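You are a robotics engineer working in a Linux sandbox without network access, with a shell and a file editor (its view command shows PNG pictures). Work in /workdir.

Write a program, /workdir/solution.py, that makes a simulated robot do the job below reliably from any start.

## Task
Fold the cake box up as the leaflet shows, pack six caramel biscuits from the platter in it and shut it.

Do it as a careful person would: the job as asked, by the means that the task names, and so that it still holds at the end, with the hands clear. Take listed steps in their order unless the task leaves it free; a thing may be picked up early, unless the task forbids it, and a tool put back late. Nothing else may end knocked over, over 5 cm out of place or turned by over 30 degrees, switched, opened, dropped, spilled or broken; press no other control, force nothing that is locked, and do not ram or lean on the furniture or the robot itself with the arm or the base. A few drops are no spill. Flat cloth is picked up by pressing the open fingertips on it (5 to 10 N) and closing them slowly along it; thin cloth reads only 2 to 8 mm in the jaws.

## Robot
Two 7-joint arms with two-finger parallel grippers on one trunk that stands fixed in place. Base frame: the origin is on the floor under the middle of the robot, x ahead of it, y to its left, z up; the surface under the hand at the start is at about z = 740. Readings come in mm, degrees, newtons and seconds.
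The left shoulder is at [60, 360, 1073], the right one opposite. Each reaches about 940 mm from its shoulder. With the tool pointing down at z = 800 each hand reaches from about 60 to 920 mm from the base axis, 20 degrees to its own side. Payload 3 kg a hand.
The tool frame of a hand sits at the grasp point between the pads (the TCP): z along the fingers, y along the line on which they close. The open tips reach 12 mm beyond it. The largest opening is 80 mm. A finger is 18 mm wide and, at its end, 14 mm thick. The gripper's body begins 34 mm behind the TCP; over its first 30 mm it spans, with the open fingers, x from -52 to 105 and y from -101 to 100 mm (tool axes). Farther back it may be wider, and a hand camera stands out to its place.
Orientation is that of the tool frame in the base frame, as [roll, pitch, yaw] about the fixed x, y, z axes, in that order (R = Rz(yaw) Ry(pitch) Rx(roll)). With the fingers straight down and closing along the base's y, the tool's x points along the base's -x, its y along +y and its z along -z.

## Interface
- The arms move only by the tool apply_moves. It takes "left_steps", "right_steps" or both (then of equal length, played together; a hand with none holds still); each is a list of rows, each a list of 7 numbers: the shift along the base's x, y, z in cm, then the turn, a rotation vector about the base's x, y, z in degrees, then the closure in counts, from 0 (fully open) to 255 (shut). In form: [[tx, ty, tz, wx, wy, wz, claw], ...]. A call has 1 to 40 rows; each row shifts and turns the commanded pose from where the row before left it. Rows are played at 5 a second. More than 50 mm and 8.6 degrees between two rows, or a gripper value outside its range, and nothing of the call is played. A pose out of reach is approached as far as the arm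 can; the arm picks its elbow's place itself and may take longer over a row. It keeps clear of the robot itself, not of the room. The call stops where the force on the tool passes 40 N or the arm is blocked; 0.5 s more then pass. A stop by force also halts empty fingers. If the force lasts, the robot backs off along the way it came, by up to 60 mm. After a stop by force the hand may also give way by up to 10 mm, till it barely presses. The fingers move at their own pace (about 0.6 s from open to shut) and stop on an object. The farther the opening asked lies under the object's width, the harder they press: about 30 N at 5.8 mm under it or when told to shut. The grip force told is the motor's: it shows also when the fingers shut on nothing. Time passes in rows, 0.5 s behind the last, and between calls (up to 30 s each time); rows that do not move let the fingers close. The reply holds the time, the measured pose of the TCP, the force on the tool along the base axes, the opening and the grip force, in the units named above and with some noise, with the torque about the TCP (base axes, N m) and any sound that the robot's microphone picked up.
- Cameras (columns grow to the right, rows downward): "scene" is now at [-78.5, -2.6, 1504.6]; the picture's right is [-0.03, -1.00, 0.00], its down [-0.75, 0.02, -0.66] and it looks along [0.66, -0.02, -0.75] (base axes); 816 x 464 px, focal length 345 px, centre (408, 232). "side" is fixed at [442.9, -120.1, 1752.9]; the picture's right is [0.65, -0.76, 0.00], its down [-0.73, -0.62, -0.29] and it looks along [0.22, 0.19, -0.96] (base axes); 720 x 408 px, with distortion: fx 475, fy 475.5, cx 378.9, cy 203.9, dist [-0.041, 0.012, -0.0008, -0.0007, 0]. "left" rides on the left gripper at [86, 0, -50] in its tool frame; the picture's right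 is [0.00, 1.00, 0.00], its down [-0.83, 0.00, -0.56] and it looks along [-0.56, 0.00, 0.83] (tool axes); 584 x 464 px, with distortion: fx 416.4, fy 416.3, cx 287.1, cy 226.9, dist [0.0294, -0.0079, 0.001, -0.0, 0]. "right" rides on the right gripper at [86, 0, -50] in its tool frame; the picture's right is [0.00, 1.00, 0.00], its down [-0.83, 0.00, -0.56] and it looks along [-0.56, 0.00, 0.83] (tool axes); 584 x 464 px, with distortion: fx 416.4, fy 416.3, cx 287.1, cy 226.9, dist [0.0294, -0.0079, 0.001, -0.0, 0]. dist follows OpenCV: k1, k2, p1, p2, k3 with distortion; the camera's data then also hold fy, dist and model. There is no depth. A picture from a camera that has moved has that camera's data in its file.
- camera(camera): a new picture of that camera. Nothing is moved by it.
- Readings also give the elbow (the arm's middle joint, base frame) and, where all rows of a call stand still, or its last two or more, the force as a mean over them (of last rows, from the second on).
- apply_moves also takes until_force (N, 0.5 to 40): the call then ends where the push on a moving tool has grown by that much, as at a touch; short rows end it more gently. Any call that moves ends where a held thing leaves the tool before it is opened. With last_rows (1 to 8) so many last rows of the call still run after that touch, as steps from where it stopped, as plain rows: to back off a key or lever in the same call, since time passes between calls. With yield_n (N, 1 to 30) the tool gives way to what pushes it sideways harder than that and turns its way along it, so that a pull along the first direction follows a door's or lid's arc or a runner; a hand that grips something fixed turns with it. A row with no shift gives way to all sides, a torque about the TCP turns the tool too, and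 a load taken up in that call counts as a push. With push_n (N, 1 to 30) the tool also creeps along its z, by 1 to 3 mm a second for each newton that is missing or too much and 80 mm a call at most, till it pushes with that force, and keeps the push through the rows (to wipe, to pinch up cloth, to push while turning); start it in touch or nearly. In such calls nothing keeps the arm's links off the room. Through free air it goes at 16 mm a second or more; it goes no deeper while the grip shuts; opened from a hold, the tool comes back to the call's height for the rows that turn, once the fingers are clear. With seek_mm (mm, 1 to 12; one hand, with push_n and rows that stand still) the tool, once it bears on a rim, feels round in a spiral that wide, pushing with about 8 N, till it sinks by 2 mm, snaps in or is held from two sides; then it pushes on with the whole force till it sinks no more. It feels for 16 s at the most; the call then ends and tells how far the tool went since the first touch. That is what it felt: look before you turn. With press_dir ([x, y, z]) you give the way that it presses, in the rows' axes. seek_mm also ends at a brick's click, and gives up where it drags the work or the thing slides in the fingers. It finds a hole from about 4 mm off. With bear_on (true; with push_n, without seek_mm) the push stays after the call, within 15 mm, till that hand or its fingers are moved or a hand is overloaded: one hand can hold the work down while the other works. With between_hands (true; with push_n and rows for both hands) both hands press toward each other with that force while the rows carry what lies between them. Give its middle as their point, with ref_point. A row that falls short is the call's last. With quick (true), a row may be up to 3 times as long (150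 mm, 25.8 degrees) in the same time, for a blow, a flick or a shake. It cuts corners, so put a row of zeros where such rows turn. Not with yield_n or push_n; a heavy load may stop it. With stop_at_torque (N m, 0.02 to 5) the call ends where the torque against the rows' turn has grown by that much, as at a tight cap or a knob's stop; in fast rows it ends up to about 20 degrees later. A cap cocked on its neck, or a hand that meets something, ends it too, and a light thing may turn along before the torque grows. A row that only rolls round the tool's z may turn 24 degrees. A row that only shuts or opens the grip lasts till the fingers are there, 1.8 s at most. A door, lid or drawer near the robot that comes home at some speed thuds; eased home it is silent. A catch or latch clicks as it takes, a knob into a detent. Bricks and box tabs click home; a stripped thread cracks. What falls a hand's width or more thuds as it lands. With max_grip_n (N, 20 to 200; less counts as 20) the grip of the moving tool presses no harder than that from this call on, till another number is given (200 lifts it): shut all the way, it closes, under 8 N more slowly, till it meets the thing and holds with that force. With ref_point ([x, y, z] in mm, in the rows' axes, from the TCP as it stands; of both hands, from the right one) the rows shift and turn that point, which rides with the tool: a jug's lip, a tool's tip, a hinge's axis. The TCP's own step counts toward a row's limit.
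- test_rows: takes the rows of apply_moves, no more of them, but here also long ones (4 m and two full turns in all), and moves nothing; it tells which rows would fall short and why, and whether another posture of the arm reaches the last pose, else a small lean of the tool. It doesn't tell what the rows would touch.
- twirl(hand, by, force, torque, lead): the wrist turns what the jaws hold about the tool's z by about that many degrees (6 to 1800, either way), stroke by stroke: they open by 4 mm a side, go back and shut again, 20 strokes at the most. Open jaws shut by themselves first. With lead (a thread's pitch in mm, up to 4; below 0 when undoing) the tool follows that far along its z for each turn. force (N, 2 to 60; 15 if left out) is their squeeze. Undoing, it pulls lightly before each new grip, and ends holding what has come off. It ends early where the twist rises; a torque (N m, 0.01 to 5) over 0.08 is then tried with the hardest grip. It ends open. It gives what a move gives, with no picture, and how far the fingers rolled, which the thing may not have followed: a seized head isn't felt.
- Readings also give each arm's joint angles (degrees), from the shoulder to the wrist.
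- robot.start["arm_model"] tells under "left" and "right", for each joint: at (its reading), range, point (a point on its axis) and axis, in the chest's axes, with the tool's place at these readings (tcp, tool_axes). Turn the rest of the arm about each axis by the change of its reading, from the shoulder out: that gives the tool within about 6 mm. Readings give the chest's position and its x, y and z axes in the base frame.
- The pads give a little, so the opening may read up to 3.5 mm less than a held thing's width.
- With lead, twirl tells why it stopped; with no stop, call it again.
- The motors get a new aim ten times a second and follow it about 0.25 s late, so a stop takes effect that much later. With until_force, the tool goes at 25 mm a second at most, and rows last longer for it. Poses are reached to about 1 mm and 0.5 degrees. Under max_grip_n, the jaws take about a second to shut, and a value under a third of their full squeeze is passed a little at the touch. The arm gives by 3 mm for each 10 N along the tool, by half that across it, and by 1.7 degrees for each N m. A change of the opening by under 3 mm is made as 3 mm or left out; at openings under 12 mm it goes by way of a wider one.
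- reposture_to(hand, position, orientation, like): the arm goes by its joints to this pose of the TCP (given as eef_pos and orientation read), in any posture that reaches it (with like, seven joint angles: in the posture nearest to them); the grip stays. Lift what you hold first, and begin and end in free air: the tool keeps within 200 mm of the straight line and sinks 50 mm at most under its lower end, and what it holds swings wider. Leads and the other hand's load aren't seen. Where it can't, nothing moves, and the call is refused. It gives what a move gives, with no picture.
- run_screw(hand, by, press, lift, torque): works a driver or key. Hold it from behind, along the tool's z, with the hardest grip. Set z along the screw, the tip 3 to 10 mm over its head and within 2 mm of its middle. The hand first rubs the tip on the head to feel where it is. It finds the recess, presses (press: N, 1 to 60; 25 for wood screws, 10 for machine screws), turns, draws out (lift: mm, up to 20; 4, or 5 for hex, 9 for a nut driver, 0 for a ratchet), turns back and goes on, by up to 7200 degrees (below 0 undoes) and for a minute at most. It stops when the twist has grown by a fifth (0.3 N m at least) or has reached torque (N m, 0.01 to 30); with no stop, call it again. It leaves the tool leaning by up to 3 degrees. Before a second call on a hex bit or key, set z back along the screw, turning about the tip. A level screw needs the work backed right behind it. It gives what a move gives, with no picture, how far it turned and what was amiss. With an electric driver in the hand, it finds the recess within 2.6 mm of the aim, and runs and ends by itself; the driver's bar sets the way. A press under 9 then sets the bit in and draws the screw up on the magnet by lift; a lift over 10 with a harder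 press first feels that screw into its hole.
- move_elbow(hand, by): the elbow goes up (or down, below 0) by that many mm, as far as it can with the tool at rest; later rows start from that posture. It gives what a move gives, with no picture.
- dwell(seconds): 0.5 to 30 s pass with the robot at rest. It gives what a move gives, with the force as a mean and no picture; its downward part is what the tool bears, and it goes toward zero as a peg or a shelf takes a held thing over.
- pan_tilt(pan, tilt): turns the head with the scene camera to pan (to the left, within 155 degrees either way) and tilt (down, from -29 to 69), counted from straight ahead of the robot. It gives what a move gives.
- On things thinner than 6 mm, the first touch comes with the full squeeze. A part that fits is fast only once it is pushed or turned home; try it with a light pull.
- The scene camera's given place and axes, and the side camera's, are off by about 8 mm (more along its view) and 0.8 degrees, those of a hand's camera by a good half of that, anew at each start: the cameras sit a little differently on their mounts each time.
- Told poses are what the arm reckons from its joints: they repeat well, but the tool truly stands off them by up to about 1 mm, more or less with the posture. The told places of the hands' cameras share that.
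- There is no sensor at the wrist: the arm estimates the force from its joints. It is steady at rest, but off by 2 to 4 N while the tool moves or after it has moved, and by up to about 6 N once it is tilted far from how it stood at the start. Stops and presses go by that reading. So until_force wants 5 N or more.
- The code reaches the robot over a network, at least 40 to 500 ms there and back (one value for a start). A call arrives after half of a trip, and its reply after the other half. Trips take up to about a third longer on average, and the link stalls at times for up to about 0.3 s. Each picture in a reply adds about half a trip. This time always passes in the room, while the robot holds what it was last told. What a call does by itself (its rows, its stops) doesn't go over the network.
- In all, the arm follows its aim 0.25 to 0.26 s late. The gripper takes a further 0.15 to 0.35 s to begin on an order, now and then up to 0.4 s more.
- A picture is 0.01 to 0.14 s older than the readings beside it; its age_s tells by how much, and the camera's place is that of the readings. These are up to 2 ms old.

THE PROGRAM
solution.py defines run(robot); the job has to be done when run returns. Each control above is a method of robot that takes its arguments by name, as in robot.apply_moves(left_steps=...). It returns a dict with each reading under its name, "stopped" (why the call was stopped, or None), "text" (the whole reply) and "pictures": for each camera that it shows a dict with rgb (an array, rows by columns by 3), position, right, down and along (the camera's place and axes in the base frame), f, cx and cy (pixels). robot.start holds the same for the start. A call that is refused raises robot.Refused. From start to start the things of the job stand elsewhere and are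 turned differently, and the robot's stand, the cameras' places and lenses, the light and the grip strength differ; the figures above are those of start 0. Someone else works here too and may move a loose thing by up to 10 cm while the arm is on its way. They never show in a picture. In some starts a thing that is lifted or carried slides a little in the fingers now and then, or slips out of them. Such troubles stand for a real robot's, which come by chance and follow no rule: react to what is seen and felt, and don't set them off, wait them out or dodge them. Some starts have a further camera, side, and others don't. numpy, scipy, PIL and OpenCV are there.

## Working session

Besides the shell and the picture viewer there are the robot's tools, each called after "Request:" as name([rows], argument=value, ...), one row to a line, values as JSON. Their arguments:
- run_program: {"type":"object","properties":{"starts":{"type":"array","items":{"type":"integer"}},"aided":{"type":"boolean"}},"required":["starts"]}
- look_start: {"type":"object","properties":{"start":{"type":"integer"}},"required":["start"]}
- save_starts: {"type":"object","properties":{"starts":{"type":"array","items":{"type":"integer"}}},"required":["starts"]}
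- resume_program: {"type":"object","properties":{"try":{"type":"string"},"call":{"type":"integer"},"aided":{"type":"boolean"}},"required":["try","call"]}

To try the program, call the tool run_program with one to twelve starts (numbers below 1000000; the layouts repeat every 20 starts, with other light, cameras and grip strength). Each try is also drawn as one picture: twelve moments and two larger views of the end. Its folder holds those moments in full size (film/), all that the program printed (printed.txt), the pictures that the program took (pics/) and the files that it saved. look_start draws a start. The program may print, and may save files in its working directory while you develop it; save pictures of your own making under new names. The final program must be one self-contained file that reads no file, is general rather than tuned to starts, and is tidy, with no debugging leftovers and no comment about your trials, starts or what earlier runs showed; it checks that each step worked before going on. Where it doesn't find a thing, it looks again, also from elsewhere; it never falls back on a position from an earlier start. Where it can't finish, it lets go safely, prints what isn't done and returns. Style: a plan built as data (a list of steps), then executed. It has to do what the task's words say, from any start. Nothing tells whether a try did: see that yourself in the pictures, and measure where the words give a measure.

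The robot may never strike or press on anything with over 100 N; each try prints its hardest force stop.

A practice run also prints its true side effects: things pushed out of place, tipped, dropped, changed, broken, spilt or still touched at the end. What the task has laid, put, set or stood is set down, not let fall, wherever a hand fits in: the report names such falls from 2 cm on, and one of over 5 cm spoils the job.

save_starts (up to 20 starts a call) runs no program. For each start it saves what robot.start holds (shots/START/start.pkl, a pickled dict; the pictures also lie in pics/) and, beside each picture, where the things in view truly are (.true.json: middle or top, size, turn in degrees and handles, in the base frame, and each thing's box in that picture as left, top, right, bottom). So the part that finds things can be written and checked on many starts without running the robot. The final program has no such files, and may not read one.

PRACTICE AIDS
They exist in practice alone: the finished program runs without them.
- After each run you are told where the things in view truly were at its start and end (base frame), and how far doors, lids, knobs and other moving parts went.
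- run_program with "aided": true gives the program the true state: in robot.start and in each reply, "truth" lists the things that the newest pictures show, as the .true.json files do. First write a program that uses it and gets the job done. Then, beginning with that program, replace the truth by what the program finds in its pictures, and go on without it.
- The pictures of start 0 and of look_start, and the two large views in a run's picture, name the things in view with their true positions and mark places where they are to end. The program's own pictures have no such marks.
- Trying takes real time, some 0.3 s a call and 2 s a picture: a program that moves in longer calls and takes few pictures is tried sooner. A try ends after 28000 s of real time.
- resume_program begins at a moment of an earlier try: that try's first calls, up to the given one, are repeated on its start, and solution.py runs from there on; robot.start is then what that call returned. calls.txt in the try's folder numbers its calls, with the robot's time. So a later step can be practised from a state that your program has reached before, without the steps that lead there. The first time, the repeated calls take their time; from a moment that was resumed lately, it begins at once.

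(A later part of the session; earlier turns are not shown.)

```bash
cd /workdir; ls; ls src dev | head -120; wc -l src/*.py; awk 'length>120' src/*.py | head
```

```text
__pycache__
dev
pics
runs
shots
solution.py
src
start0
v
dev:
B
L
LL
P
X
build.py
colours.py
dry.py
e1.py
ed.py
edges.py
fake.py
layouts.py
lib0.py
lib1.py
lib2.py
lint.py
m0.pkl
reach.py
sheet.py
shim.py
shim_old.py
src_bak_0930
state.py
steps.py
sub.py
t1.py
t10.py
t11.py
t12.py
t13.py
t14.py
t15.py
t16.py
t17.py
t18.py
t19.py
t2.py
t20.py
t3.py
t4.py
t5.py
t6.py
t7.py
t8.py
t9.py
vis.py
vt.py
x.py
x0.py
x0_120.py
x0_125.py
x0_136.py
x0_137.py
x1.py
x2.py
x3.py
x4.py
x5.py
x6.py
x_all.py

src:
1_geometry.py
2_arms.py
3a_blank.py
3b_vision.py
4_steps.py
5_plan.py
  137 src/1_geometry.py
  263 src/2_arms.py
  135 src/3a_blank.py
  388 src/3b_vision.py
  437 src/4_steps.py
  128 src/5_plan.py
 1488 total
```

```bash
cd /workdir; cat src/1_geometry.py src/2_arms.py
```

```text
"""Fold a cake box from its flat blank, pack six biscuits in it and shut it.

Lengths are in mm, angles in degrees and forces in N. Hand poses are given in
the box's frame: its origin lies on the table under the middle of the base,
+Y points to the lid and +Z up. "Near" parts lie at -X, "far" parts at +X.

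A crease keeps only some 55 % of its greatest bend, so whatever has to stand
by itself is folded far over. The tuck flap is left springy on purpose: it
bears on the front wall and so holds the lid down.
"""
import itertools
import math
import re
from collections import namedtuple

import cv2
import numpy as np
from scipy.linalg import block_diag
from scipy.ndimage import label, map_coordinates, white_tophat
from scipy.spatial.transform import Rotation

HANDS = ("left", "right")
OUTWARD = {"left": 1, "right": -1}
NEAR, FAR = -1, 1
FRONT, BACK = -1, 1
TABLE = 740.0
EX, EY, EZ = np.eye(3)


class Trouble(Exception):
    """A step went wrong: the hands back off and the step may be tried again."""


# --------------------------------------------------------------------------
# Geometry
# --------------------------------------------------------------------------

TIP = 12.0          # the fingertips reach this far beyond the TCP
FINGER_HALF = 9.0   # half a finger's width
FINGER = 14.5       # a fingertip's thickness

Pose = namedtuple("Pose", "point axes opening")


def sin(angle):
    return math.sin(math.radians(angle))


def cos(angle):
    return math.cos(math.radians(angle))


def bearing(vector):
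    return math.degrees(math.atan2(vector[1], vector[0]))


def vec(*values):
    return np.array(values, float)


def unit(vector):
    return vector / np.linalg.norm(vector, axis=-1, keepdims=True)


def turn(rotation_vector):
    return Rotation.from_rotvec(rotation_vector, degrees=True).as_matrix()


def turn_between(old, new):
    return Rotation.from_matrix(new @ old.T).as_rotvec(degrees=True)


def ramp(value, span, outputs):
    return float(np.interp(value, span, outputs))


class Place(namedtuple("Place", "x y yaw")):
    """A frame that lies on the table."""

    @property
    def origin(self):
        return vec(self.x, self.y, TABLE)

    @property
    def axes(self):
        return turn(self.yaw * EZ)

    def world(self, points):
        return self.origin + np.asarray(points, float) @ self.axes.T

    def local(self, points):
        return (points - self.origin) @ self.axes

    def world_pose(self, pose):
        return Pose(self.world(pose.point), self.axes @ pose.axes, pose.opening)

    def local_pose(self, pose):
        return Pose(self.local(pose.point), self.axes.T @ pose.axes, pose.opening)

    def toward(self, other, share):
        return Place(*(vec(*self) + share * (vec(*other) - vec(*self))))


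def aim(spin, *leans):
    """Tool axes: fingers down, the camera at bearing 180 + spin, then leant.

    Each lean is a level vector: the hand leans that way by its length."""
    axes = turn(spin * EZ) @ np.diag([-1.0, 1.0, -1.0])
    for lean in leans:
        axes = turn(np.cross(EZ, lean)) @ axes
    return axes


def tip_corners(axes, opening):
    """The corners of the fingertips, from the middle between them."""
    return np.array([[x, sign * (opening / 2 + y), 0] for x in (-FINGER_HALF, FINGER_HALF)
                     for sign in (-1, 1) for y in (0, FINGER)]) @ axes.T


def at(point, axes, opening=0.0, spot=(0, 0)):
    """The pose that puts a spot (tool x, y) of the fingertips' plane on a point."""
    return Pose(vec(*point) - axes @ vec(*spot, TIP), axes, opening)


def standing(x, y, z, axes, opening=0.0):
    """The pose over x, y whose lowest fingertip corner is at height z."""
    return at((x, y, z - tip_corners(axes, opening)[:, 2].min()), axes, opening)


def shift(pose, by=0.0, opening=None):
    return Pose(pose.point + by, pose.axes, pose.opening if opening is None else opening)


def raised(pose, height):
    return shift(pose, max(0.0, height - pose.point[2]) * EZ)


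# --------------------------------------------------------------------------
# The arms
# --------------------------------------------------------------------------

def angle_about(axis, old, new):
    """The turns about an axis that take vectors to others."""
    along = (old @ axis) * (new @ axis)
    return np.degrees(np.arctan2(np.cross(old, new) @ axis, (old * new).sum(-1) - along))


def two_turns(outer, inner, old, new, branch):
    """The turns about two square axes that take vectors to others (NaN if none)."""
    a, b = (new @ outer)[..., None], (old @ inner)[..., None]
    rest = (new * new).sum(-1, keepdims=True) - a * a - b * b
    middle = a * outer + b * inner + branch * np.sqrt(np.where(rest > 0, rest, np.nan)) * np.cross(outer, inner)
    return angle_about(outer, middle, new), angle_about(inner, old, middle)


class Arm:
    """Kinematics of one arm, used to choose where its elbow goes."""

    def __init__(self, start, hand):
        model = start["arm_model"][hand]
        chest = np.array(start["chest axes"]).T
        self.outward = OUTWARD[hand]
        self.zero, self.range = vec(*model["at"]), np.array(model["range"], float)
        self.points = np.array(model["point"]) @ chest.T + start["chest position"]
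        self.axes = unit(np.array(model["axis"]) @ chest.T)
        self.tcp = chest @ model["tcp"] + start["chest position"]
        self.tool = chest @ np.array(model["tool_axes"]).T
        self.shoulder = self.points[0]

    def spin(self, joint, angles):
        return Rotation.from_rotvec(np.nan_to_num(angles)[:, None] * self.axes[joint], degrees=True)

    def postures(self, pose):
        """Joint readings that reach a pose, and how far out each has its elbow."""
        shoulder, elbow, wrist, flange = self.points[[0, 3, 4, 6]]
        axes = self.axes
        roll = np.arange(*self.range[6], 1.0) - self.zero[6]
        tool = Rotation.from_matrix(pose.axes @ self.tool.T)
        hand = tool * self.spin(6, -roll)
        reach = pose.point + tool.apply(flange - self.tcp) + hand.apply(wrist - flange) - shoulder
        fore, upper = wrist - elbow, shoulder - elbow
        cosine = fore @ fore + upper @ upper - (reach * reach).sum(1)
        cosine /= 2 * np.linalg.norm(fore) * np.linalg.norm(upper)
        bent = angle_about(axes[3], fore, upper)
        bend = bent - np.sign(bent) * np.degrees(np.arccos(np.where(np.abs(cosine) < 1, cosine, np.nan)))
        to_shoulder = self.spin(3, -bend).apply(upper) - fore
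        line = unit(reach)
        left = unit(np.cross(EZ, line))
        found, swivels = [], []
        for wrist_branch in (-1, 1):
            q5, q6 = two_turns(axes[4], axes[5], hand.inv().apply(-reach), to_shoulder, wrist_branch)
            arm = hand * (self.spin(3, bend) * self.spin(4, q5) * self.spin(5, q6)).inv()
            out = arm.apply(-upper)
            swivel = np.arctan2(self.outward * (out * left).sum(1), (out * np.cross(line, left)).sum(1))
            for shoulder_branch in (-1, 1):
                q1, q2 = two_turns(axes[0], axes[1], axes[2], arm.apply(axes[2]), shoulder_branch)
                rest = (self.spin(0, q1) * self.spin(1, q2)).inv() * arm
                q3 = angle_about(axes[2], axes[3], rest.apply(axes[3]))
                found.append(np.column_stack([q1, q2, q3, bend, q5, q6, roll]) + self.zero)
                swivels.append(np.degrees(swivel))
        low, high = self.range.T
        joints = (np.vstack(found) - low) % 360 + low
        valid = (joints < high).all(1)
        return joints[valid], np.concatenate(swivels)[valid]

    def posture(self, pose, elbow):
        """An easy posture for a pose, with the elbow about so many degrees out."""
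        joints, swivels = self.postures(pose)
        if not len(joints):
            raise Trouble("a pose is out of reach")
        room = np.minimum(joints - self.range[:, 0], self.range[:, 1] - joints)
        cost = (np.abs(swivels - elbow) + 2 * np.maximum(0, 18 - room).sum(1)
                + 0.1 * np.abs(joints[:, [2, 4]]).sum(1) + 30 * (joints[:, 1] < 0))
        return joints[cost.argmin()]


class Hands:
    """Moves both hands through poses that are given in `frame`."""

    CRUISE = 165.0

    def __init__(self, robot):
        self.robot = robot
        self.readings = robot.start
        self.arms = {hand: Arm(robot.start, hand) for hand in HANDS}
        self.frame = Place(0.0, 0.0, 0.0)
        self.aims = {hand: self.measured(hand, min(80.0, self.width(hand))) for hand in HANDS}
        self.clicks = 0
        self.last_flown = "right"

    def width(self, hand):
        return self.readings[hand + "_width"]

    def force(self, hand):
        return vec(*self.readings[hand + "_contact_force"])

    def grip(self, hand):
        return self.readings[hand + "_gripper_force"]

    def holds(self, hand):
        return self.grip(hand) > 2 and self.width(hand) > 1.5

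    def measured(self, hand, opening):
        axes = Rotation.from_euler("xyz", self.readings[hand + "_orientation"], degrees=True).as_matrix()
        return Pose(vec(*self.readings[hand + "_eef_pos"]), axes, opening)

    def here(self, hand):
        return self.frame.local_pose(self.aims[hand])

    def call(self, control, **arguments):
        try:
            self.readings = getattr(self.robot, control)(**arguments)
        except self.robot.Refused as refusal:
            self.give_up_aims(HANDS, f"a move was refused: {refusal}")
        self.clicks += self.readings["text"].count("click")
        if self.readings["stopped"]:
            self.give_up_aims(HANDS, f"a move was stopped: {self.readings['stopped']}")

    def give_up_aims(self, hands, why):
        for hand in hands:
            self.aims[hand] = self.measured(hand, self.aims[hand].opening)
        raise Trouble(why)

    def rows(self, paths, pace):
        """The rows that take hands along their paths together, and for each row the pose that it heads for."""
        aims, rows, legs = dict(self.aims), {hand: [] for hand in paths}, []
        for leg in range(max(map(len, paths.values()))):
            goals = {hand: self.frame.world_pose(path[min(leg, len(path) - 1)]) for hand, path in paths.items()}
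            moves = {hand: (goal.point - aims[hand].point, turn_between(aims[hand].axes, goal.axes))
                     for hand, goal in goals.items()}
            count = max(1, *(math.ceil(max(np.linalg.norm(way) / pace, np.linalg.norm(twist) / 8.0))
                             for way, twist in moves.values()))
            for hand, (way, twist) in moves.items():
                for opening in np.linspace(aims[hand].opening, goals[hand].opening, count + 1)[1:]:
                    rows[hand].append(vec(*(way / count / 10), *(twist / count), 255 * (1 - opening / 80)).tolist())
            aims.update(goals)
            legs += [leg] * count
        return rows, legs

    def go(self, pace=40.0, rest=0, grip=None, touch=None, laden=False, **paths):
        """Move hands together, each to a pose or along a list of them.

        A row is at most `pace` long; `rest` rows without motion follow. A flap that slides off
        a finger is told as a thing that left the tool: only a `laden` hand gives up at that."""
        paths = {hand: [path] if isinstance(path, Pose) else path for hand, path in paths.items()}
        rows, legs = self.rows(paths, pace)
        options = {name: value for name, value in (("max_grip_n", grip), ("until_force", touch)) if value}
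        for hand, steps in rows.items():
            steps += [[0.0] * 6 + steps[-1][6:]] * rest
            self.aims[hand] = self.frame.world_pose(paths[hand][-1])
        for first in range(0, len(legs) + rest, 40):
            try:
                self.call("apply_moves", **options,
                          **{hand + "_steps": steps[first:first + 40] for hand, steps in rows.items()})
            except Trouble as trouble:
                slid = re.search(r"row (\d+).*left the tool", str(trouble))
                if laden or not slid:
                    raise
                leg = legs[:first + int(slid[1])][-1]
                self.go(pace, rest, grip, touch, **{hand: path[leg:] or path[-1:] for hand, path in paths.items()})
                return
        for hand in paths:
            miss = np.linalg.norm(self.measured(hand, 0).point - self.aims[hand].point)
            if miss > 5 + 0.6 * np.linalg.norm(self.force(hand)):
                self.give_up_aims([hand], f"the {hand} hand fell short by {miss:.0f} mm")

    def wait(self, seconds):
        if seconds:
            self.call("dwell", seconds=seconds)

    def fly(self, hand, pose, elbow=25.0):
        """Rise, then go by the joints to the cruising height over a pose."""
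        if self.here(hand).point[2] < self.CRUISE - 10:
            self.go(**{hand: raised(self.here(hand), self.CRUISE)})
        goal = self.frame.world_pose(raised(pose, self.CRUISE))
        if np.linalg.norm([goal.point - self.aims[hand].point, turn_between(self.aims[hand].axes, goal.axes)]) > 4:
            self.call("reposture_to", hand=hand, position=goal.point.tolist(),
                      orientation=Rotation.from_matrix(goal.axes).as_euler("xyz", degrees=True).tolist(),
                      like=self.arms[hand].posture(goal, elbow).tolist())
            self.aims[hand], self.last_flown = self.measured(hand, self.aims[hand].opening), hand
        if abs(self.aims[hand].opening - pose.opening) > 1:
            self.jaws(hand, pose.opening)

    def pose_both(self, poses):
        """Fly both hands to poses of the room, first the one that went in last; else the other way round."""
        first, second = sorted(HANDS, key=lambda hand: hand != self.last_flown)
        try:
            self.fly(first, self.frame.local_pose(poses[first]))
        except Trouble as trouble:
            print(f"the {first} hand has to wait: {trouble}")
            first, second = second, first
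            self.fly(first, self.frame.local_pose(poses[first]))
        self.fly(second, self.frame.local_pose(poses[second]))

    def park(self):
        self.pose_both({hand: Pose(vec(450, 40 + 500 * side, TABLE + 260), aim(0), 80.0)
                        for hand, side in OUTWARD.items()})

    def reach(self, hand, pose):
        self.fly(hand, pose)
        self.go(**{hand: pose})

    def jaws(self, hand, opening, grip=None):
        self.go(rest=3, grip=grip, **{hand: shift(self.here(hand), opening=opening)})

    def feel(self, hand, pose):
        """Come down slowly to a pose; a touch just short of it counts as being there."""
        try:
            self.go(pace=2.4, touch=7, **{hand: pose})
        except Trouble:
            if np.linalg.norm(self.here(hand).point - pose.point) > 7:
                raise

    def pressing(self, hand, pose, depth):
        """An aim so far under a pose on the card that the hand bears on it without creeping."""
        home = unit((self.frame.local(self.arms[hand].shoulder) - pose.point) * [1, 1, 0])
        return shift(pose, depth * (home / 3 - EZ))

    def press(self, hand, pose, force):
        """Bear on the card at a pose with about the given force."""
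        unloaded, depth = self.force(hand)[2], force / 3
        for _ in range(4):
            self.go(pace=4, rest=1, **{hand: self.pressing(hand, pose, depth)})
            lack = force - (self.force(hand)[2] - unloaded)
            if abs(lack) < 2.5:
                return
            depth += np.clip(lack / 2.4, -3, 5)
        if lack > force / 2:
            raise Trouble("the card was not felt under the hand")

    def carry(self, hands, places, pace=15.0):
        """Take the frame through some places, and these hands along with it."""
        held = {hand: self.here(hand) for hand in hands}
        self.go(pace=pace, laden=True, **{hand: [self.frame.local_pose(place.world_pose(pose)) for place in places]
                                          for hand, pose in held.items()})
        self.frame = places[-1]

    def back_off(self):
        """Set down and let go what is held, and draw both hands out and up; last the one that steadies the tray."""
        for hand in sorted(HANDS, key=lambda hand: self.holds(hand) and self.width(hand) < 6):
            if self.here(hand).point[2] < self.CRUISE - 10:
                for move in (self.set_down, self.release, self.withdraw):
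                    try:
                        move(hand)
                    except Trouble as trouble:
                        print(f"while backing off: {trouble}")

    def set_down(self, hand):
        if self.holds(hand) and self.width(hand) > 30:
            self.feel(hand, shift(self.here(hand), (TIP + 6 - self.here(hand).point[2]) * EZ))

    def release(self, hand):
        if self.holds(hand):
            self.jaws(hand, min(80, self.width(hand) + 10))

    def withdraw(self, hand):
        out = shift(self.here(hand), -60 * self.here(hand).axes[:, 2])
        self.go(pace=15, grip=200, **{hand: [out, raised(out, self.CRUISE)]})
```

```bash
cd /workdir; cat src/4_steps.py
```

```text
# --------------------------------------------------------------------------
# Moving the box
# --------------------------------------------------------------------------

def drag(job, goal):
    """Slide the blank over the table, under one hand at each end."""
    hands = job.hands
    pins = {"left": standing(0, 250, CARD, aim(0, (20 if hands.frame.x < 540 else -12) * EX)),
            "right": standing(0, -179, CARD, aim(90, 12 * EY))}
    job.approach(**{hand: shift(pin, 9 * EZ) for hand, pin in pins.items()})
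    start = hands.frame
    hands.go(pace=4, **{hand: hands.pressing(hand, pin, 3.5) for hand, pin in pins.items()})
    hands.carry(HANDS, [start.toward(goal, share) for share in np.linspace(0, 1.08, 7)[1:]], pace=8)
    hands.go(**{hand: shift(hands.here(hand), 100 * EZ) for hand in HANDS})


def pinch_side(job, hand, side, y, lean=15, height=20):
    """Take a side wall between the pads, which also stands it upright."""
    toward = OUTWARD[hand]
    job.approach(**{hand: at((side * SIDE, y, height), aim(-90 * toward, lean * toward * EY), 44)})
    job.hands.jaws(hand, 0)
    if not 1.5 < job.hands.width(hand) < 6:
        raise Trouble("the side wall is not between the pads")


def let_go(hands, hand, opening=30):
    hands.jaws(hand, opening)
    hands.go(**{hand: shift(hands.here(hand), -90 * hands.here(hand).axes[:, 2])})


def carry(job, goal):
    """Move the tray by its far side wall, just clear of the table."""
    hands = job.hands
    pinch_side(job, "left", FAR, 30, lean=10)
    start = hands.frame
    hands.go(left=shift(hands.here("left"), 3 * EZ))
    hands.carry(["left"], [start.toward(goal, share) for share in np.linspace(0, 1, 13)[1:]])
    hands.go(left=shift(hands.here("left"), -4 * EZ))
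    let_go(hands, "left")


def push_inland(job, way):
    """Slide the shut box from the table's edge, with two fingertips on its near side."""
    start = at((-SIDE - 20, 0, 22), aim(0), 60)
    job.approach(right=start)
    job.hands.go(pace=5, right=shift(start, (way + 10) * EX))
    job.hands.go(pace=20, right=[shift(start, (way - 10) * EX), shift(start, (way - 10) * EX + 80 * EZ)])
    job.hands.frame = Place(*job.hands.frame.world(way * EX)[:2], job.hands.frame.yaw)


# --------------------------------------------------------------------------
# Folding
# --------------------------------------------------------------------------

def pusher(out, lean, aside=np.zeros(3)):
    """Tool axes for pushing a flap that points `out`: leant that way, jaws along the crease."""
    return aim(bearing(out), aside, lean * out)


def sweep(hinge, out, angle, axes, length, floor=None):
    """The pose of a shut hand that has pushed a flap up to an angle from beneath."""
    normal, along = EZ * cos(angle) - out * sin(angle), out * cos(angle) + EZ * sin(angle)
    root, finger, corners = vec(*hinge) - CARD / 2 * normal, axes[:, 2], tip_corners(axes, 0)
    if finger @ normal < 0:     # the flap's edge rides on the side of the fingers
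        tip = root + length * along + 12 * finger - FINGER_HALF * np.sign(axes[2, 0]) * axes[:, 0]
    else:                       # their tips bear on its face
        tip = root + (length - 12) * along - normal * (corners @ normal).max()
    if floor is not None:
        tip += finger * max(0, floor - tip[2] - corners[:, 2].min()) / finger[2]
    return at(tip, axes)


def lever_far_side(job):
    """Pin the far side to the table and tip the rest up about its crease."""
    hands = job.hands
    pin = standing(106, 60, CARD, aim(180, 20 * EX))

    def hook(angle):
        point = (SIDE - 213 * cos(angle), -65, 213 * sin(angle))
        return at(point, aim(180, -(45 + max(0, angle) / 3) * EX), spot=(FINGER_HALF, 0))

    def yielding(angle):
        if angle > 35:
            return hands.pressing("left", pin, ramp(angle, [35, 50], [1.5, 6]))
        return shift(hands.pressing("left", pin, 1.5), 25 * math.tan(math.radians(35 - max(angle, 0))) * EZ)

    job.approach(left=shift(pin, 9 * EZ), right=shift(hook(-4), -35 * EX))
    hands.go(pace=5, left=hands.pressing("left", pin, 6), right=hook(-4))
    hands.go(rest=8, right=[hook(angle) for angle in range(-4, 61, 4)])
    angles = np.linspace(60, -4, 17)
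    hands.go(left=[yielding(angle) for angle in angles], right=[hook(angle) for angle in angles])
    hands.go(left=shift(hands.here("left"), 60 * EZ), right=shift(hook(-4), -35 * EX))


def fold_side(job, side, top, dwell):
    """Hold the base down and sweep a side wall up to `top` degrees."""
    hands = job.hands
    first = min(36, job.folds["near side"]) - 12 if side == NEAR else min(36, job.folds["far side"]) - 3
    holder, worker = HANDS if side == NEAR else HANDS[::-1]
    out, apart, over = side * EX, -side * EY, top > 90
    pin = standing(*(40 * apart - 40 * over * out)[:2], CARD, aim(bearing(out), 12 * apart))
    axes = pusher(out, 45 if side == NEAR else 40, -10 * over * apart)

    def arc(angle):
        return sweep(SIDE * out - 40 * apart + HINGE * EZ, out, angle, axes, 48.1, None if side == NEAR else 1.5)

    job.approach(**{worker: shift(arc(first), 25 * out), holder: shift(pin, 9 * EZ)})
    hands.press(holder, pin, 18)
    hands.go(pace=8, **{worker: arc(first)})
    hands.go(rest=4, **{worker: [arc(angle) for angle in np.linspace(first, top, round((top - first) / 6))]})
    hands.wait(dwell)
    clear = shift(arc(0.42 * top), 15 * out)
    hands.go(**{worker: [arc(angle) for angle in np.linspace(top, 0.42 * top, 8)] + [clear]})
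    hands.go(**{worker: shift(clear, 60 * EZ), holder: shift(hands.here(holder), 90 * EZ)})


def fold_ears(job, end):
    """Hold the blank down at its other end and turn both ears of one end in."""
    hands = job.hands
    holder, worker = HANDS if end == FRONT else HANDS[::-1]
    pin = standing(0, 158, CARD, aim(0, 12 * EX), 80) if end == FRONT else standing(0, -150, CARD, aim(0, 12 * EX), 60)

    def turned(side, angle):
        along, normal = vec(-side * sin(angle), end * cos(angle), 0), vec(side * cos(angle), end * sin(angle), 0)
        axes = aim(-end * (90 + side * ramp(angle, [35, 90], [55, 0])), ramp(angle, [60, 100], [4, 0]) * normal)
        finger = np.sign(axes[:, 1] @ (along if angle < 90 else -side * EX))
        edge = -np.sign(axes[:, 0] @ (normal if angle < 90 else end * EY))
        point = vec(side * 91, end * 91, 13) + 34 * along + CARD / 2 * normal
        return at(point, axes, 64, (FINGER_HALF * edge, 32 * finger))

    job.approach(**{holder: shift(pin, 9 * EZ)})
    hands.press(holder, pin, 16)
    for side in (FAR, NEAR):
        beside = shift(turned(side, 0), 22 * side * EX)
        hands.fly(worker, beside)
        hands.go(**{worker: [beside] + [turned(side, angle) for angle in np.linspace(0, 150, 21)]})
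        hands.wait(8)
        back = [turned(side, angle) for angle in np.linspace(150, 100, 7)]
        hands.go(**{worker: back + [shift(back[-1], 60 * EZ)]})


def hold_tray(job):
    """Hold the tray down by its far side wall."""
    pinch_side(job, "left", FAR, 55)
    job.hands.go(left=shift(job.hands.here("left"), -2 * EZ))


def square_near_side(job):
    pinch_side(job, "right", NEAR, -45)
    job.hands.wait(3)
    let_go(job.hands, "right")


def lift_front_wall(job):
    """Hook under the corner of the front wall that overhangs the table's edge."""
    hands = job.hands

    def hook(angle):
        point = (-77, -WALL - 82 * cos(angle), 82 * sin(angle) - 8)
        return at(point, aim(180, -45 * EX), spot=(FINGER_HALF, -FINGER))

    hold_tray(job)
    hands.reach("right", shift(hook(-4), -30 * EX))
    hands.go(pace=8, right=hook(-4))
    hands.go(rest=5, right=[hook(angle) for angle in np.linspace(-4, 70, 13)])
    clear = shift(hook(24), -30 * EX)
    hands.go(right=[hook(angle) for angle in np.linspace(70, 24, 7)] + [clear, shift(clear, 80 * EZ)])
    let_go(hands, "left")


def astride(y, z, opening):
    """The right hand's pose with one finger on each side of the front wall."""
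    return at((-10, y, z), aim(0), opening)


def roll_front_wall(hands, first):
    """With the back of one finger, stand the front wall up and roll the inner wall over the ears."""
    outer_face = (0, 18 + FINGER)

    def rising(angle):
        axes = aim(0, -25 * EY)
        along, outside = vec(0, -cos(angle), sin(angle)), vec(0, -sin(angle), -cos(angle))
        edge = vec(-10, -WALL, HINGE) + 104 * along + CARD / 2 * outside
        return at(edge + 12 * (axes[:, 2] if angle < 65 else -along), axes, 36, outer_face)

    def rolling(angle):
        axes = aim(0, -ramp(angle, [20, 90], [25, 0]) * EY)
        along, outside = vec(0, sin(angle), cos(angle)), vec(0, -cos(angle), sin(angle))
        point = vec(-10, -WALL, 50.3) + 43 * along + outside * (CARD / 2 + max(0, FINGER * (axes[:, 1] @ outside)))
        return at(point, axes, 36, outer_face)

    hands.reach("right", shift(rising(first), -15 * EY))
    hands.go(rest=2, right=[rising(angle) for angle in np.linspace(first, 90, 10)])
    hands.go(rest=2, right=[rolling(angle) for angle in np.linspace(0, 90, 13)])


def catch_front_wall(hands):
    """Stand up a rolled wall that has sprung back: one finger bears on it while the other rides over it."""
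    outside, upright = (at((-10, y, 31), aim(0, -35 * EY), opening, (0, -opening / 2))
                        for y, opening in ((-172, 52), (-WALL - CARD / 2, 40)))
    hands.reach("right", outside)
    hands.go(pace=8, rest=2, right=upright)


def lock_front_wall(job):
    """Pinch the front wall and the inner wall together, and bear down on them till the tabs click home."""
    hands = job.hands
    hold_tray(job)
    if job.folds["wall top"] < 20:
        roll_front_wall(hands, job.folds["front wall"] - 5)
    else:
        catch_front_wall(hands)
    job.eyes.expect({"front wall": 51, "wall top": 52, "inner wall": 58})     # if it is let go unlocked
    hands.clicks = 0
    hands.go(pace=5, rest=2, right=[astride(-83.5, 30, 36), astride(-85, 9, 36)])
    for _ in range(4):
        hands.go(pace=5, rest=2, right=astride(-90.5, 9, 0))
        for _ in range(10):
            if hands.width("right") > 10:
                hands.wait(1.5)
        hands.go(pace=2, rest=2, right=[astride(-94, 3, 0), astride(-95, 2, 13), astride(-97, -2.5, 13)])
        hands.go(pace=5, right=astride(-90.5, 9, 13))
        if hands.clicks >= 2:
            break
    hands.go(pace=5, rest=2, right=astride(-90.5, 12, 30))
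    hands.go(right=[astride(-90.5, 62, 30), astride(-150, 102, 30)])
    let_go(hands, "left")
    if hands.clicks < 2:
        raise Trouble("the tabs did not click")


def behind_lid(angle, length, lean, height=HINGE):
    """The left hand's pose for pushing the lid up about a crease at the back, at some height."""
    axes = aim(-90, ramp(angle, [0, 20], [-12, 0]) * EX, ramp(angle, [0, 20], [40, lean]) * EY)
    return sweep((-40, WALL, height), EY, angle, axes, length)


def get_under_lid(job, under):
    """Hold the tray by its near side and put the left hand under the lid's overhanging corner."""
    pinch_side(job, "right", NEAR, -58, lean=28, height=35)
    job.hands.reach("left", shift(under, 40 * EY))
    job.hands.go(pace=8, left=under)


def crease_back_wall(job):
    """Raise the back wall with the lid, then lay it back to get at the lid's flaps."""
    hands, axes = job.hands, aim(-90, 15 * EX)
    arc = [behind_lid(angle, 267, ramp(angle, [40, 80], [50, 25])) for angle in np.linspace(0, 100, 21)]
    get_under_lid(job, behind_lid(-1.5, 267, 50))
    hands.go(left=arc)
    hands.wait(3)
    clear = shift(arc[3], 45 * EY)
    hands.go(left=arc[:2:-1] + [clear, standing(0, 380, 220, axes), standing(40, 180, 220, axes)])
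    hands.go(left=[standing(40, WALL + 90 * cos(angle), CARD + 90 * sin(angle), axes) for angle in (60, 45, 30, 15, 4)])
    hands.press("left", standing(40, WALL + 90, CARD, axes), 15)
    hands.wait(10)
    hands.go(pace=20, left=standing(40, 180, 100, axes))
    let_go(hands, "right")


def fold_lid_flap(job, out, top, dwell):
    """Hold the lid down and sweep a wing or the tuck flap, where it overhangs the table."""
    hands = job.hands
    side = out[0]
    holder, worker = HANDS[::-1] if side == FAR else HANDS
    if side:
        hinge, axes, elbow = (side * LID_SIDE, 280, HINGE), pusher(out, 35), 50
        pin = standing(-22 * side, 198, CARD, aim(bearing(out), -3 * EY, -16 * out))
    else:
        hinge, axes, elbow = (-35, LID_END, HINGE), pusher(out, 40, -15 * EX), 25
        pin = standing(35, 198, CARD, aim(90, 10 * EX))

    def arc(angle):
        return sweep(hinge, out, angle, axes, 40)

    beside = shift(arc(-8), 16 * out)
    job.approach({worker: elbow, holder: 40}, **{worker: shift(beside, 100 * EZ), holder: shift(pin, 9 * EZ)})
    hands.press(holder, pin, 24)
    hands.go(**{worker: beside})
    hands.go(pace=8, **{worker: arc(-8)})
    hands.go(rest=4, **{worker: [arc(angle) for angle in np.linspace(-8, top, 28)]})
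    hands.wait(dwell)
    hands.go(**{worker: [arc(angle) for angle in np.linspace(top, 80, 12)] + [shift(arc(80), 10 * out + 60 * EZ)]})
    hands.go(**{holder: shift(hands.here(holder), 90 * EZ)})


# --------------------------------------------------------------------------
# Packing and shutting
# --------------------------------------------------------------------------

HOVER = 72.0            # height of the fingertips that takes a biscuit well over the walls
ASTRIDE = 56.0          # opening for coming down round a biscuit
SPINS = np.arange(-45, 151, 7.5)    # turns of the hand that its wrist joins up


def best_view(box, biscuit):
    """The least turn of the hand at which its camera sees a biscuit past the walls."""
    def merit(spin):
        eye = box.place.world(vec(*biscuit.middle[:2], HOVER + 62) + 86 * aim(spin)[:, 0])
        return (box.depth(eye, box.place.world(biscuit.middle + RIM * EZ + 20 * CIRCLE)) > 0).mean() - abs(spin) / 1000

    return max(SPINS, key=merit)


def best_grip(biscuit, others, view, failed):
    """A turn of the hand at which its fingers have room and meet a biscuit's rim level; the nearest to `view`."""
    def merit(spin):
        corners = biscuit.middle + tip_corners(aim(spin), ASTRIDE)
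        from_walls = np.sign(beyond_walls(biscuit.middle)) * (beyond_walls(corners) - 4) - 12
        room = min(8, *from_walls, *(distances(corners, others) - BISCUIT / 2))
        uneven = BISCUIT / 2 * sin(abs(biscuit.tilt @ aim(spin)[:, 0]))
        repeats = sum(abs(sin(spin - other)) < 0.3 for other in failed)
        return room - 2 * max(0, uneven - 4) - 15 * repeats - abs(spin - view) / 100

    return max(SPINS, key=merit)


def take_biscuit(job, biscuit):
    """Centre the open fingers over a biscuit, turn them clear of its neighbours and take it lightly by its rim."""
    hands, view = job.hands, best_view(job.eyes.box, biscuit)
    hands.fly("right", at(biscuit.middle, aim(view), ASTRIDE))
    for _ in range(5):
        guess = biscuit.middle
        hands.go(right=at((*guess[:2], HOVER), aim(view), ASTRIDE))
        biscuit, others = job.eyes.biscuit_below(guess)
        if math.dist(biscuit.middle[:2], guess[:2]) < 4:
            break
    else:
        raise Trouble("the hand could not be centred over the biscuit")
    spin = best_grip(biscuit, others, view, job.failed_grips)
    job.failed_grips.append(spin)
    hands.go(right=[at((*biscuit.middle[:2], HOVER - 8), aim(step), ASTRIDE) for step in ((view + spin) / 2, spin)])
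    hands.feel("right", at(biscuit.middle - 5 * EZ, aim(spin), ASTRIDE))
    for opening in BISCUIT + vec(6.7, 3.6, 0.5, -2.6):
        hands.jaws("right", opening, grip=20)
        if hands.grip("right") > 3.5:
            job.failed_grips.clear()
            return biscuit, spin
    raise Trouble("no biscuit is between the pads")


def free_spot(eyes, taken):
    """The first spot with room on it. Those filled before come last: the taken biscuit may have hidden another."""
    lying = np.vstack([eyes.packed, eyes.strays])
    room = np.minimum(distances(SPOTS, lying[distances(lying, taken[None]) > 20]), BISCUIT + 1)
    doubt = (distances(SPOTS, eyes.filled) < 7) * (20 - distances(SPOTS, taken[None]) / 20)
    return SPOTS[(room - doubt).argmax()]


def put_biscuit(hands, biscuit, spin, point, axes):
    """Carry the held biscuit over the walls, bring the fingertips down to a point and let go."""
    way = np.linspace((*biscuit.middle[:2], spin), (*point[:2], 90), 13)
    heights = np.interp(np.abs(beyond_walls(way) - 5), [50, 90], [HOVER, 48]) + sag(biscuit.tilt)
    pinch = hands.here("right").opening
    path = [at((x, y, height), aim(spin), pinch) for (x, y, spin), height in zip(way, heights)]
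    hands.go(pace=20, laden=True, right=path[:1] + path + [at(point + 26 * EZ, axes, pinch)])
    hands.feel("right", at(point, axes, pinch))
    hands.jaws("right", 53)
    hands.go(pace=20, grip=200, right=at(point - 70 * axes[:, 2], axes, 53))


def pack(job):
    """Set the next biscuit down on a free spot. One that stands on its edge is only tipped over, where another lay."""
    hands, eyes = job.hands, job.eyes
    biscuit, spin = take_biscuit(job, eyes.next_biscuit())
    job.vacant, eyes.mislaid = max(job.vacant, biscuit.middle[:2], key=beyond_walls), True
    if np.linalg.norm(biscuit.tilt) < 60:
        spot = vec(*free_spot(eyes, biscuit.middle), CARD + 5 + sag(biscuit.tilt))
        put_biscuit(hands, biscuit, spin, spot, aim(90))
        eyes.filled = np.vstack([eyes.filled, spot])
    else:
        lean = -15 if 0 < biscuit.tilt @ aim(spin)[:, 1] < 76 else 45
        put_biscuit(hands, biscuit, spin, vec(*job.vacant, PLATTER + 15), aim(90, lean * EY))
    eyes.mislaid = False


def on_lid(gape, lean=8):
    """The right hand's pose with one fingertip on the lid near its front."""
    point = (45, -47, HEIGHT + CARD / 2 + 142 * sin(gape) + max(0, FINGER * sin(lean)))
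    return at(point, aim(180, lean * EY), 44, (0, -22))


def lower_lid(hands, gape):
    hands.go(rest=2, right=[on_lid(angle) for angle in np.linspace(gape, -0.4, 8)])
    hands.wait(5)
    hands.go(pace=15, right=shift(hands.here("right"), 100 * EZ))


def press_lid(job):
    job.approach(right=on_lid(job.eyes.box.gape + 4))
    lower_lid(job.hands, job.eyes.box.gape)


def shut_lid(job):
    """Swing the lid over, tuck its flap in behind the front wall and press it down."""
    hands = job.hands

    def rising(angle):
        return behind_lid(angle, ramp(angle, [42, 60, 75, 90], [228, 205, 190, 130]), 50)

    def leaning(angle):
        return behind_lid(angle, 81, ramp(angle, [110, 150], [50, 32]), HEIGHT)

    def tucking(gape, fold, behind=35.0, below=18.0):
        """One finger lies on the lid and the other on the tuck flap."""
        along, normal = vec(0, -cos(gape), sin(gape)), vec(0, sin(gape), cos(gape))
        crease = vec(45, WALL, HEIGHT) + LID * along
        upper = crease - behind * along + CARD / 2 * normal
        lower = (crease + below * (along * cos(fold) - normal * sin(fold))
                 + CARD / 2 * (normal * cos(fold) + along * sin(fold)))
        span = upper - lower
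        return at((upper + lower) / 2, aim(180, bearing((span[1], -span[2])) * EY), np.linalg.norm(span))

    first = np.clip(job.folds["back wall"] - 10, -1.5, 70)
    get_under_lid(job, rising(first))
    hands.go(pace=20, left=[rising(angle) for angle in np.linspace(first, 90, 19)])
    hands.go(left=[leaning(angle) for angle in range(95, 131, 5)])
    hands.jaws("right", 24)
    hands.go(right=[shift(hands.here("right"), vec(0, -18, 32)), shift(hands.here("right"), vec(0, -170, 90))])
    hands.go(left=[leaning(angle) for angle in np.linspace(135, 156, 5)])
    taking = tucking(24, 40, 24, 26)
    hands.fly("right", shift(taking, vec(0, -90, 60)))
    hands.go(right=[shift(taking, vec(0, -20, 25)), shift(taking, vec(0, 0, 6))])
    hands.go(pace=5, right=tucking(20, 40, 24, 26))
    backstop = at((20, WALL + CARD / 2, 44), aim(-90, 28 * EY), 80, (-FINGER_HALF, 0))
    hands.go(left=[shift(hands.here("left"), vec(0, 40, 30)), shift(backstop, vec(0, 25, 40)),
                   shift(backstop, 12 * EY)])
    hands.go(pace=4, left=backstop)
    hands.go(rest=2, right=[tucking(20, fold, ramp(fold, [40, 100], [24, 35]), ramp(fold, [40, 70], [26, 18]))
                            for fold in np.linspace(40, 120, 9)])
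    hands.go(rest=1, right=[tucking(gape, 120) for gape in np.linspace(20, 9.5, 7)])
    hands.go(pace=5, right=on_lid(9.5, -8))
    hands.go(left=shift(backstop, vec(0, 90, 90)))
    hands.go(pace=5, right=on_lid(9.5))
    lower_lid(hands, 9.5)
```

```bash
cd /workdir; cat src/5_plan.py; cat dev/shim.py; cat dev/B
```

```text
# --------------------------------------------------------------------------
# The plan
# --------------------------------------------------------------------------

# Stations are where the box has to lie; x counts from the table's near edge.
Station = namedtuple("Station", "x y yaw slack_x slack_y slack_yaw")
SIDE_OUT = Station(63, 238, 0, 3.5, 10, 2.2)    # the near side overhangs the edge
INLAND = Station(118, 238, 0, 10, 12, 4)        # both hands reach their ears
LID_OUT = Station(245, 230, 90, 5, 12, 2.5)     # the lid's end overhangs the edge
CORNER_OUT = Station(90, 175, 15, 5, 10, 2)     # a corner of the lid overhangs it


class Step(namedtuple("Step", "label station action arguments folds packed gape", defaults=((), {}, 0, 360))):
    """A step has worked once the pictures show its `folds`, so many biscuits `packed` and no wider a `gape` of the lid.

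    A fold is given by its least and its usual angle; one that ends up hidden has no least."""

    @property
    def usual(self):
        return {name: usual for name, (_, usual) in self.folds.items()}

    @property
    def least(self):
        return {name: least for name, (least, _) in self.folds.items() if least}


UPRIGHT = (72, 88)
SHUT = {"back wall": (78, 88), "lid": (70, 92), "tuck flap": (None, 88)}
PLAN = [
    Step("loosen the far side", SIDE_OUT, lever_far_side, (), {"far side": (16, 22)}),
    Step("crease the near side", SIDE_OUT, fold_side, (NEAR, 80, 0), {"near side": (27, 36)}),
    Step("crease the far side", SIDE_OUT, fold_side, (FAR, 80, 0), {"far side": (29, 36)}),
    Step("stand the far side", SIDE_OUT, fold_side, (FAR, 157, 20), {"far side": (70, 82)}),
    Step("stand the near side", SIDE_OUT, fold_side, (NEAR, 157, 20), {"near side": (70, 82)}),
    Step("turn the front ears in", INLAND, fold_ears, (FRONT,), {"near front ear": UPRIGHT, "far front ear": UPRIGHT}),
    Step("turn the back ears in", INLAND, fold_ears, (BACK,), {"near back ear": UPRIGHT, "far back ear": UPRIGHT}),
    Step("square the near side", INLAND, square_near_side),
    Step("lift the front wall", SIDE_OUT, lift_front_wall, (), {"front wall": (22, 31)}),
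    Step("lock the front wall", SIDE_OUT, lock_front_wall, (),
         {"front wall": (80, 90), "wall top": (None, 86), "inner wall": (None, 93)}),
    Step("crease the back wall", CORNER_OUT, crease_back_wall),
    Step("crease the tuck flap", LID_OUT, fold_lid_flap, (EY, 105, 0), {"tuck flap": (38, 53)}),
    Step("stand the near wing", LID_OUT, fold_lid_flap, (-EX, 172, 5), {"near wing": (86, 96)}),
    Step("stand the far wing", LID_OUT, fold_lid_flap, (EX, 172, 5), {"far wing": (86, 96)}),
    *[Step(f"pack biscuit {count}", CORNER_OUT, pack, packed=count) for count in range(1, len(SPOTS) + 1)],
    Step("tuck the lid in", CORNER_OUT, shut_lid, (), SHUT, gape=12),
    Step("press the lid home", None, press_lid, (), SHUT, gape=4.5),
    Step("slide the box clear of the edge", None, push_inland, (45,)),
]
TRIES = 7


class Job:
    def __init__(self, robot):
        self.hands = Hands(robot)
        self.eyes = Eyes(robot, self.hands)
        self.vacant = np.zeros(2)   # a place that a biscuit has been taken from
        self.failed_grips = []      # turns of the hand at which the next biscuit could not be taken

    @property
    def folds(self):
        return self.eyes.box.folds

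    def approach(self, elbows=None, **poses):
        """Fly hands over some poses, see that the box is still in its place, and come down."""
        for hand, pose in poses.items():
            self.hands.fly(hand, pose, (elbows or {}).get(hand, 25))
        self.eyes.confirm(poses)
        self.hands.go(**poses)

    def bring(self, station):
        table = self.eyes.table
        goal = Place(*table.world((station.x, station.y, 0))[:2], table.yaw + station.yaw)
        for _ in range(5):
            if (np.abs(vec(*self.hands.frame) - goal) <= station[3:]).all():
                return
            (carry if self.folds["far side"] > 65 else drag)(self, goal)
            self.eyes.survey()
        raise Trouble("the box could not be brought to its place")

    def shows(self, step):
        return (all(self.folds[name] >= least for name, least in step.least.items())
                and len(self.eyes.packed) >= step.packed and self.eyes.box.gape <= step.gape)

    def recover(self, step):
        """Get clear of the work and see how things stand."""
        self.hands.back_off()
        if self.eyes.table is None:
            self.eyes.calibrate()
            return
        self.hands.park()
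        try:
            self.eyes.survey(watched=step.least)
        except Trouble:
            self.eyes.seek()
            self.eyes.survey(watched=step.least)

    def carry_out(self, step):
        lost = self.eyes.table is None
        for _ in range(TRIES):
            try:
                if lost:
                    self.recover(step)
                    lost = False
                if not (step.folds or step.packed) or not self.shows(step):
                    if step.station:
                        self.bring(step.station)
                    step.action(self, *step.arguments)
                self.eyes.survey(step.usual, step.least)
                if self.shows(step):
                    return
                print(f"{step.label}: the pictures do not show it done")
            except Trouble as trouble:
                print(f"{step.label}: {trouble}")
                lost = True
        raise Trouble(f"{TRIES} tries to {step.label} failed")


def run(robot):
    job = Job(robot)
    for index, step in enumerate(PLAN):
        try:
            job.carry_out(step)
        except Trouble as trouble:
            job.hands.back_off()
            print(f"Stopped: {trouble}. Not done: {', '.join(later.label for later in PLAN[index:])}.")
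            return
    print("The box is folded, packed with six biscuits and shut.")
# ---------------- dev shim: logging only
import builtins, pickle, time, traceback
def print(*a):
    with open("log.txt", "a") as f: builtins.print(*a, file=f)
np.set_printoptions(precision=1, suppress=True, linewidth=200)
NAMES = {"left side": "near side", "right side": "far side", "left front ear": "near front ear", "right front ear": "far front ear",
         "left back ear": "near back ear", "right back ear": "far back ear", "front wall": "front wall", "wall top": "wall top", "inner wall": "inner wall",
         "back wall": "back wall", "lid": "lid", "lid flap": "tuck flap", "left lid wing": "near wing", "right lid wing": "far wing"}
ABBR = {n: "".join(w[0] for w in n.split()) for n in NAMES.values()}; ABBR["front wall"] = "FW"
_call = Hands.call
VERBOSE, SHOTS, LABEL, T0 = [False], [], [""], time.time()
def _logged(self, control, **arguments):
    try: _call(self, control, **arguments)
    finally:
        r = self.readings
        extra = [l[:110] for l in r["text"].split("\n") if l.strip() and not l.startswith(("stops so far", "time", "left_", "right_", "chest", "head", "left joints", "right joints"))]
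        F = max(np.linalg.norm(self.force(h)) for h in HANDS)
        if extra or VERBOSE[0] or F > 33:
            s = f"   [{r['time']:.0f}] {control[:5]}"
            for h in HANDS:
                if h + "_steps" in arguments or arguments.get("hand") == h:
                    p = self.frame.local_pose(self.measured(h, 0))
                    s += f" {h[0].upper()}{(p.point + 12 * p.axes[:, 2]).round(0)} F{(self.force(h) @ self.frame.axes).round()} w{self.width(h):.1f}"
            print(s, extra or "")
Hands.call = _logged
class Spy:
    def __init__(self, robot): self.robot, self.hands = robot, None
    def __getattr__(self, name): return getattr(self.robot, name)
    def camera(self, camera):
        r = self.robot.camera(camera=camera)
        SHOTS.append((LABEL[0], camera, r["pictures"][camera], r.get("truth"), {k: v for k, v in self.hands.readings.items() if k not in ("pictures", "truth", "text")}))
        return r
def told(n):
    place, folds = None, {}
    for rec in SHOTS[-n:]:
        for t in rec[3] or []:
            name = t["name"].replace("cake box ", "")
            if name in NAMES and "now" in t: folds[NAMES[name]] = t["now"]
            if name == "cake box": place = vec(*t["centre"][:2], t["yaw"])
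    return place, folds
SHARE = [0]
_fit = fit_box
def fit_box(*a, **k):
    out = _fit(*a, **k); SHARE[0] = out[1]; return out
def tell(eyes, tag, n):
    place, folds = told(n); box = eyes.box
    print(f" {tag} [{eyes.hands.readings['time']:.0f}] #{len(SHOTS) - n}", vec(*box.place), "" if place is None else f"err{(vec(*box.place) - place).round(0) + 0}", f"{SHARE[0]:.2f}",
          " ".join(f"{ABBR[k]}{box.folds[k]:.0f}" + (f"/{folds[k]:.0f}" if k in folds and abs(folds[k] - box.folds[k]) > 2 else "") for k in Box.CREASES if abs(box.folds[k]) > 1.5 or abs(folds.get(k, 0)) > 2),
          eyes.packed[:, :2].round().astype(int).tolist() if len(eyes.packed) else "", f"strays {eyes.strays[:, :2].round()}" if len(eyes.strays) else "")
_survey, _calibrate, _carry_out, _init, _run = Eyes.survey, Eyes.calibrate, Job.carry_out, Eyes.__init__, run
def survey(self, *a, **k):
    try: _survey(self, *a, **k)
    finally: tell(self, "survey", 2)
def calibrate(self):
    _calibrate(self); tell(self, "calibrate", 5); print("   table", vec(*self.table), {k: v.round(2).tolist() for k, v in self.mounts.items()})
def carry_out(self, step):
    LABEL[0] = step.label; print("==", step.label, f"(real {time.time() - T0:.0f} s)"); _carry_out(self, step)
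def init(self, robot, hands):
    spy = Spy(robot); spy.hands = hands; _init(self, spy, hands)
Eyes.survey, Eyes.calibrate, Job.carry_out, Eyes.__init__ = survey, calibrate, carry_out, init
_below, _next = Eyes.biscuit_below, Eyes.next_biscuit
def true_biscuits(place): return [(place.local(vec(*t["centre"])), min(t["tilt"], 180 - t["tilt"])) for t in SHOTS[-1][3] or [] if "biscuit" in t["name"]]
def below(self, guess):
    t0 = time.process_time(); b, others = _below(self, guess); T = true_biscuits(self.box.place); s = ""
    if T: c, t = min(T, key=lambda e: np.linalg.norm(e[0] - b.middle)); s = f"err{b.middle - c} true tilt {t}"
    print(f" survey below #{len(SHOTS) - 1} spin {bearing(self.hands.here('right').axes[:, 0] * -1):.0f}", b.middle, b.tilt[:2].round(), len(others), s, f"{time.process_time() - t0:.1f}s"); return b, others
def nxt(self):
    t0 = time.process_time(); b = _next(self); print(" survey next", b.middle, f"{time.process_time() - t0:.1f}s"); return b
Eyes.biscuit_below, Eyes.next_biscuit = below, nxt
def save():
    for rec in SHOTS: rec[2]["rgb"] = np.asarray(rec[2]["rgb"], np.uint8)
    pickle.dump(SHOTS, open("shots.pkl", "wb"))
def run(robot):
    try: _run(robot)
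    except Exception: print(traceback.format_exc())
    finally: save()
_grip = best_grip
def best_grip(*a):
    s = _grip(*a); print(" survey grip", s); return s
#!/bin/bash
# brief log: only lines that are not routine
for d in /workdir/runs/${1}_*; do echo "### $d"; awk '/^==/{lab=$0; next} /^ survey|^ calibrate|^   table/{next} /heard: click/ && !/stopped/{next} {if(lab!=""){print lab; lab=""}; print}' $d/log.txt | cut -c1-${2:-230}; done
```

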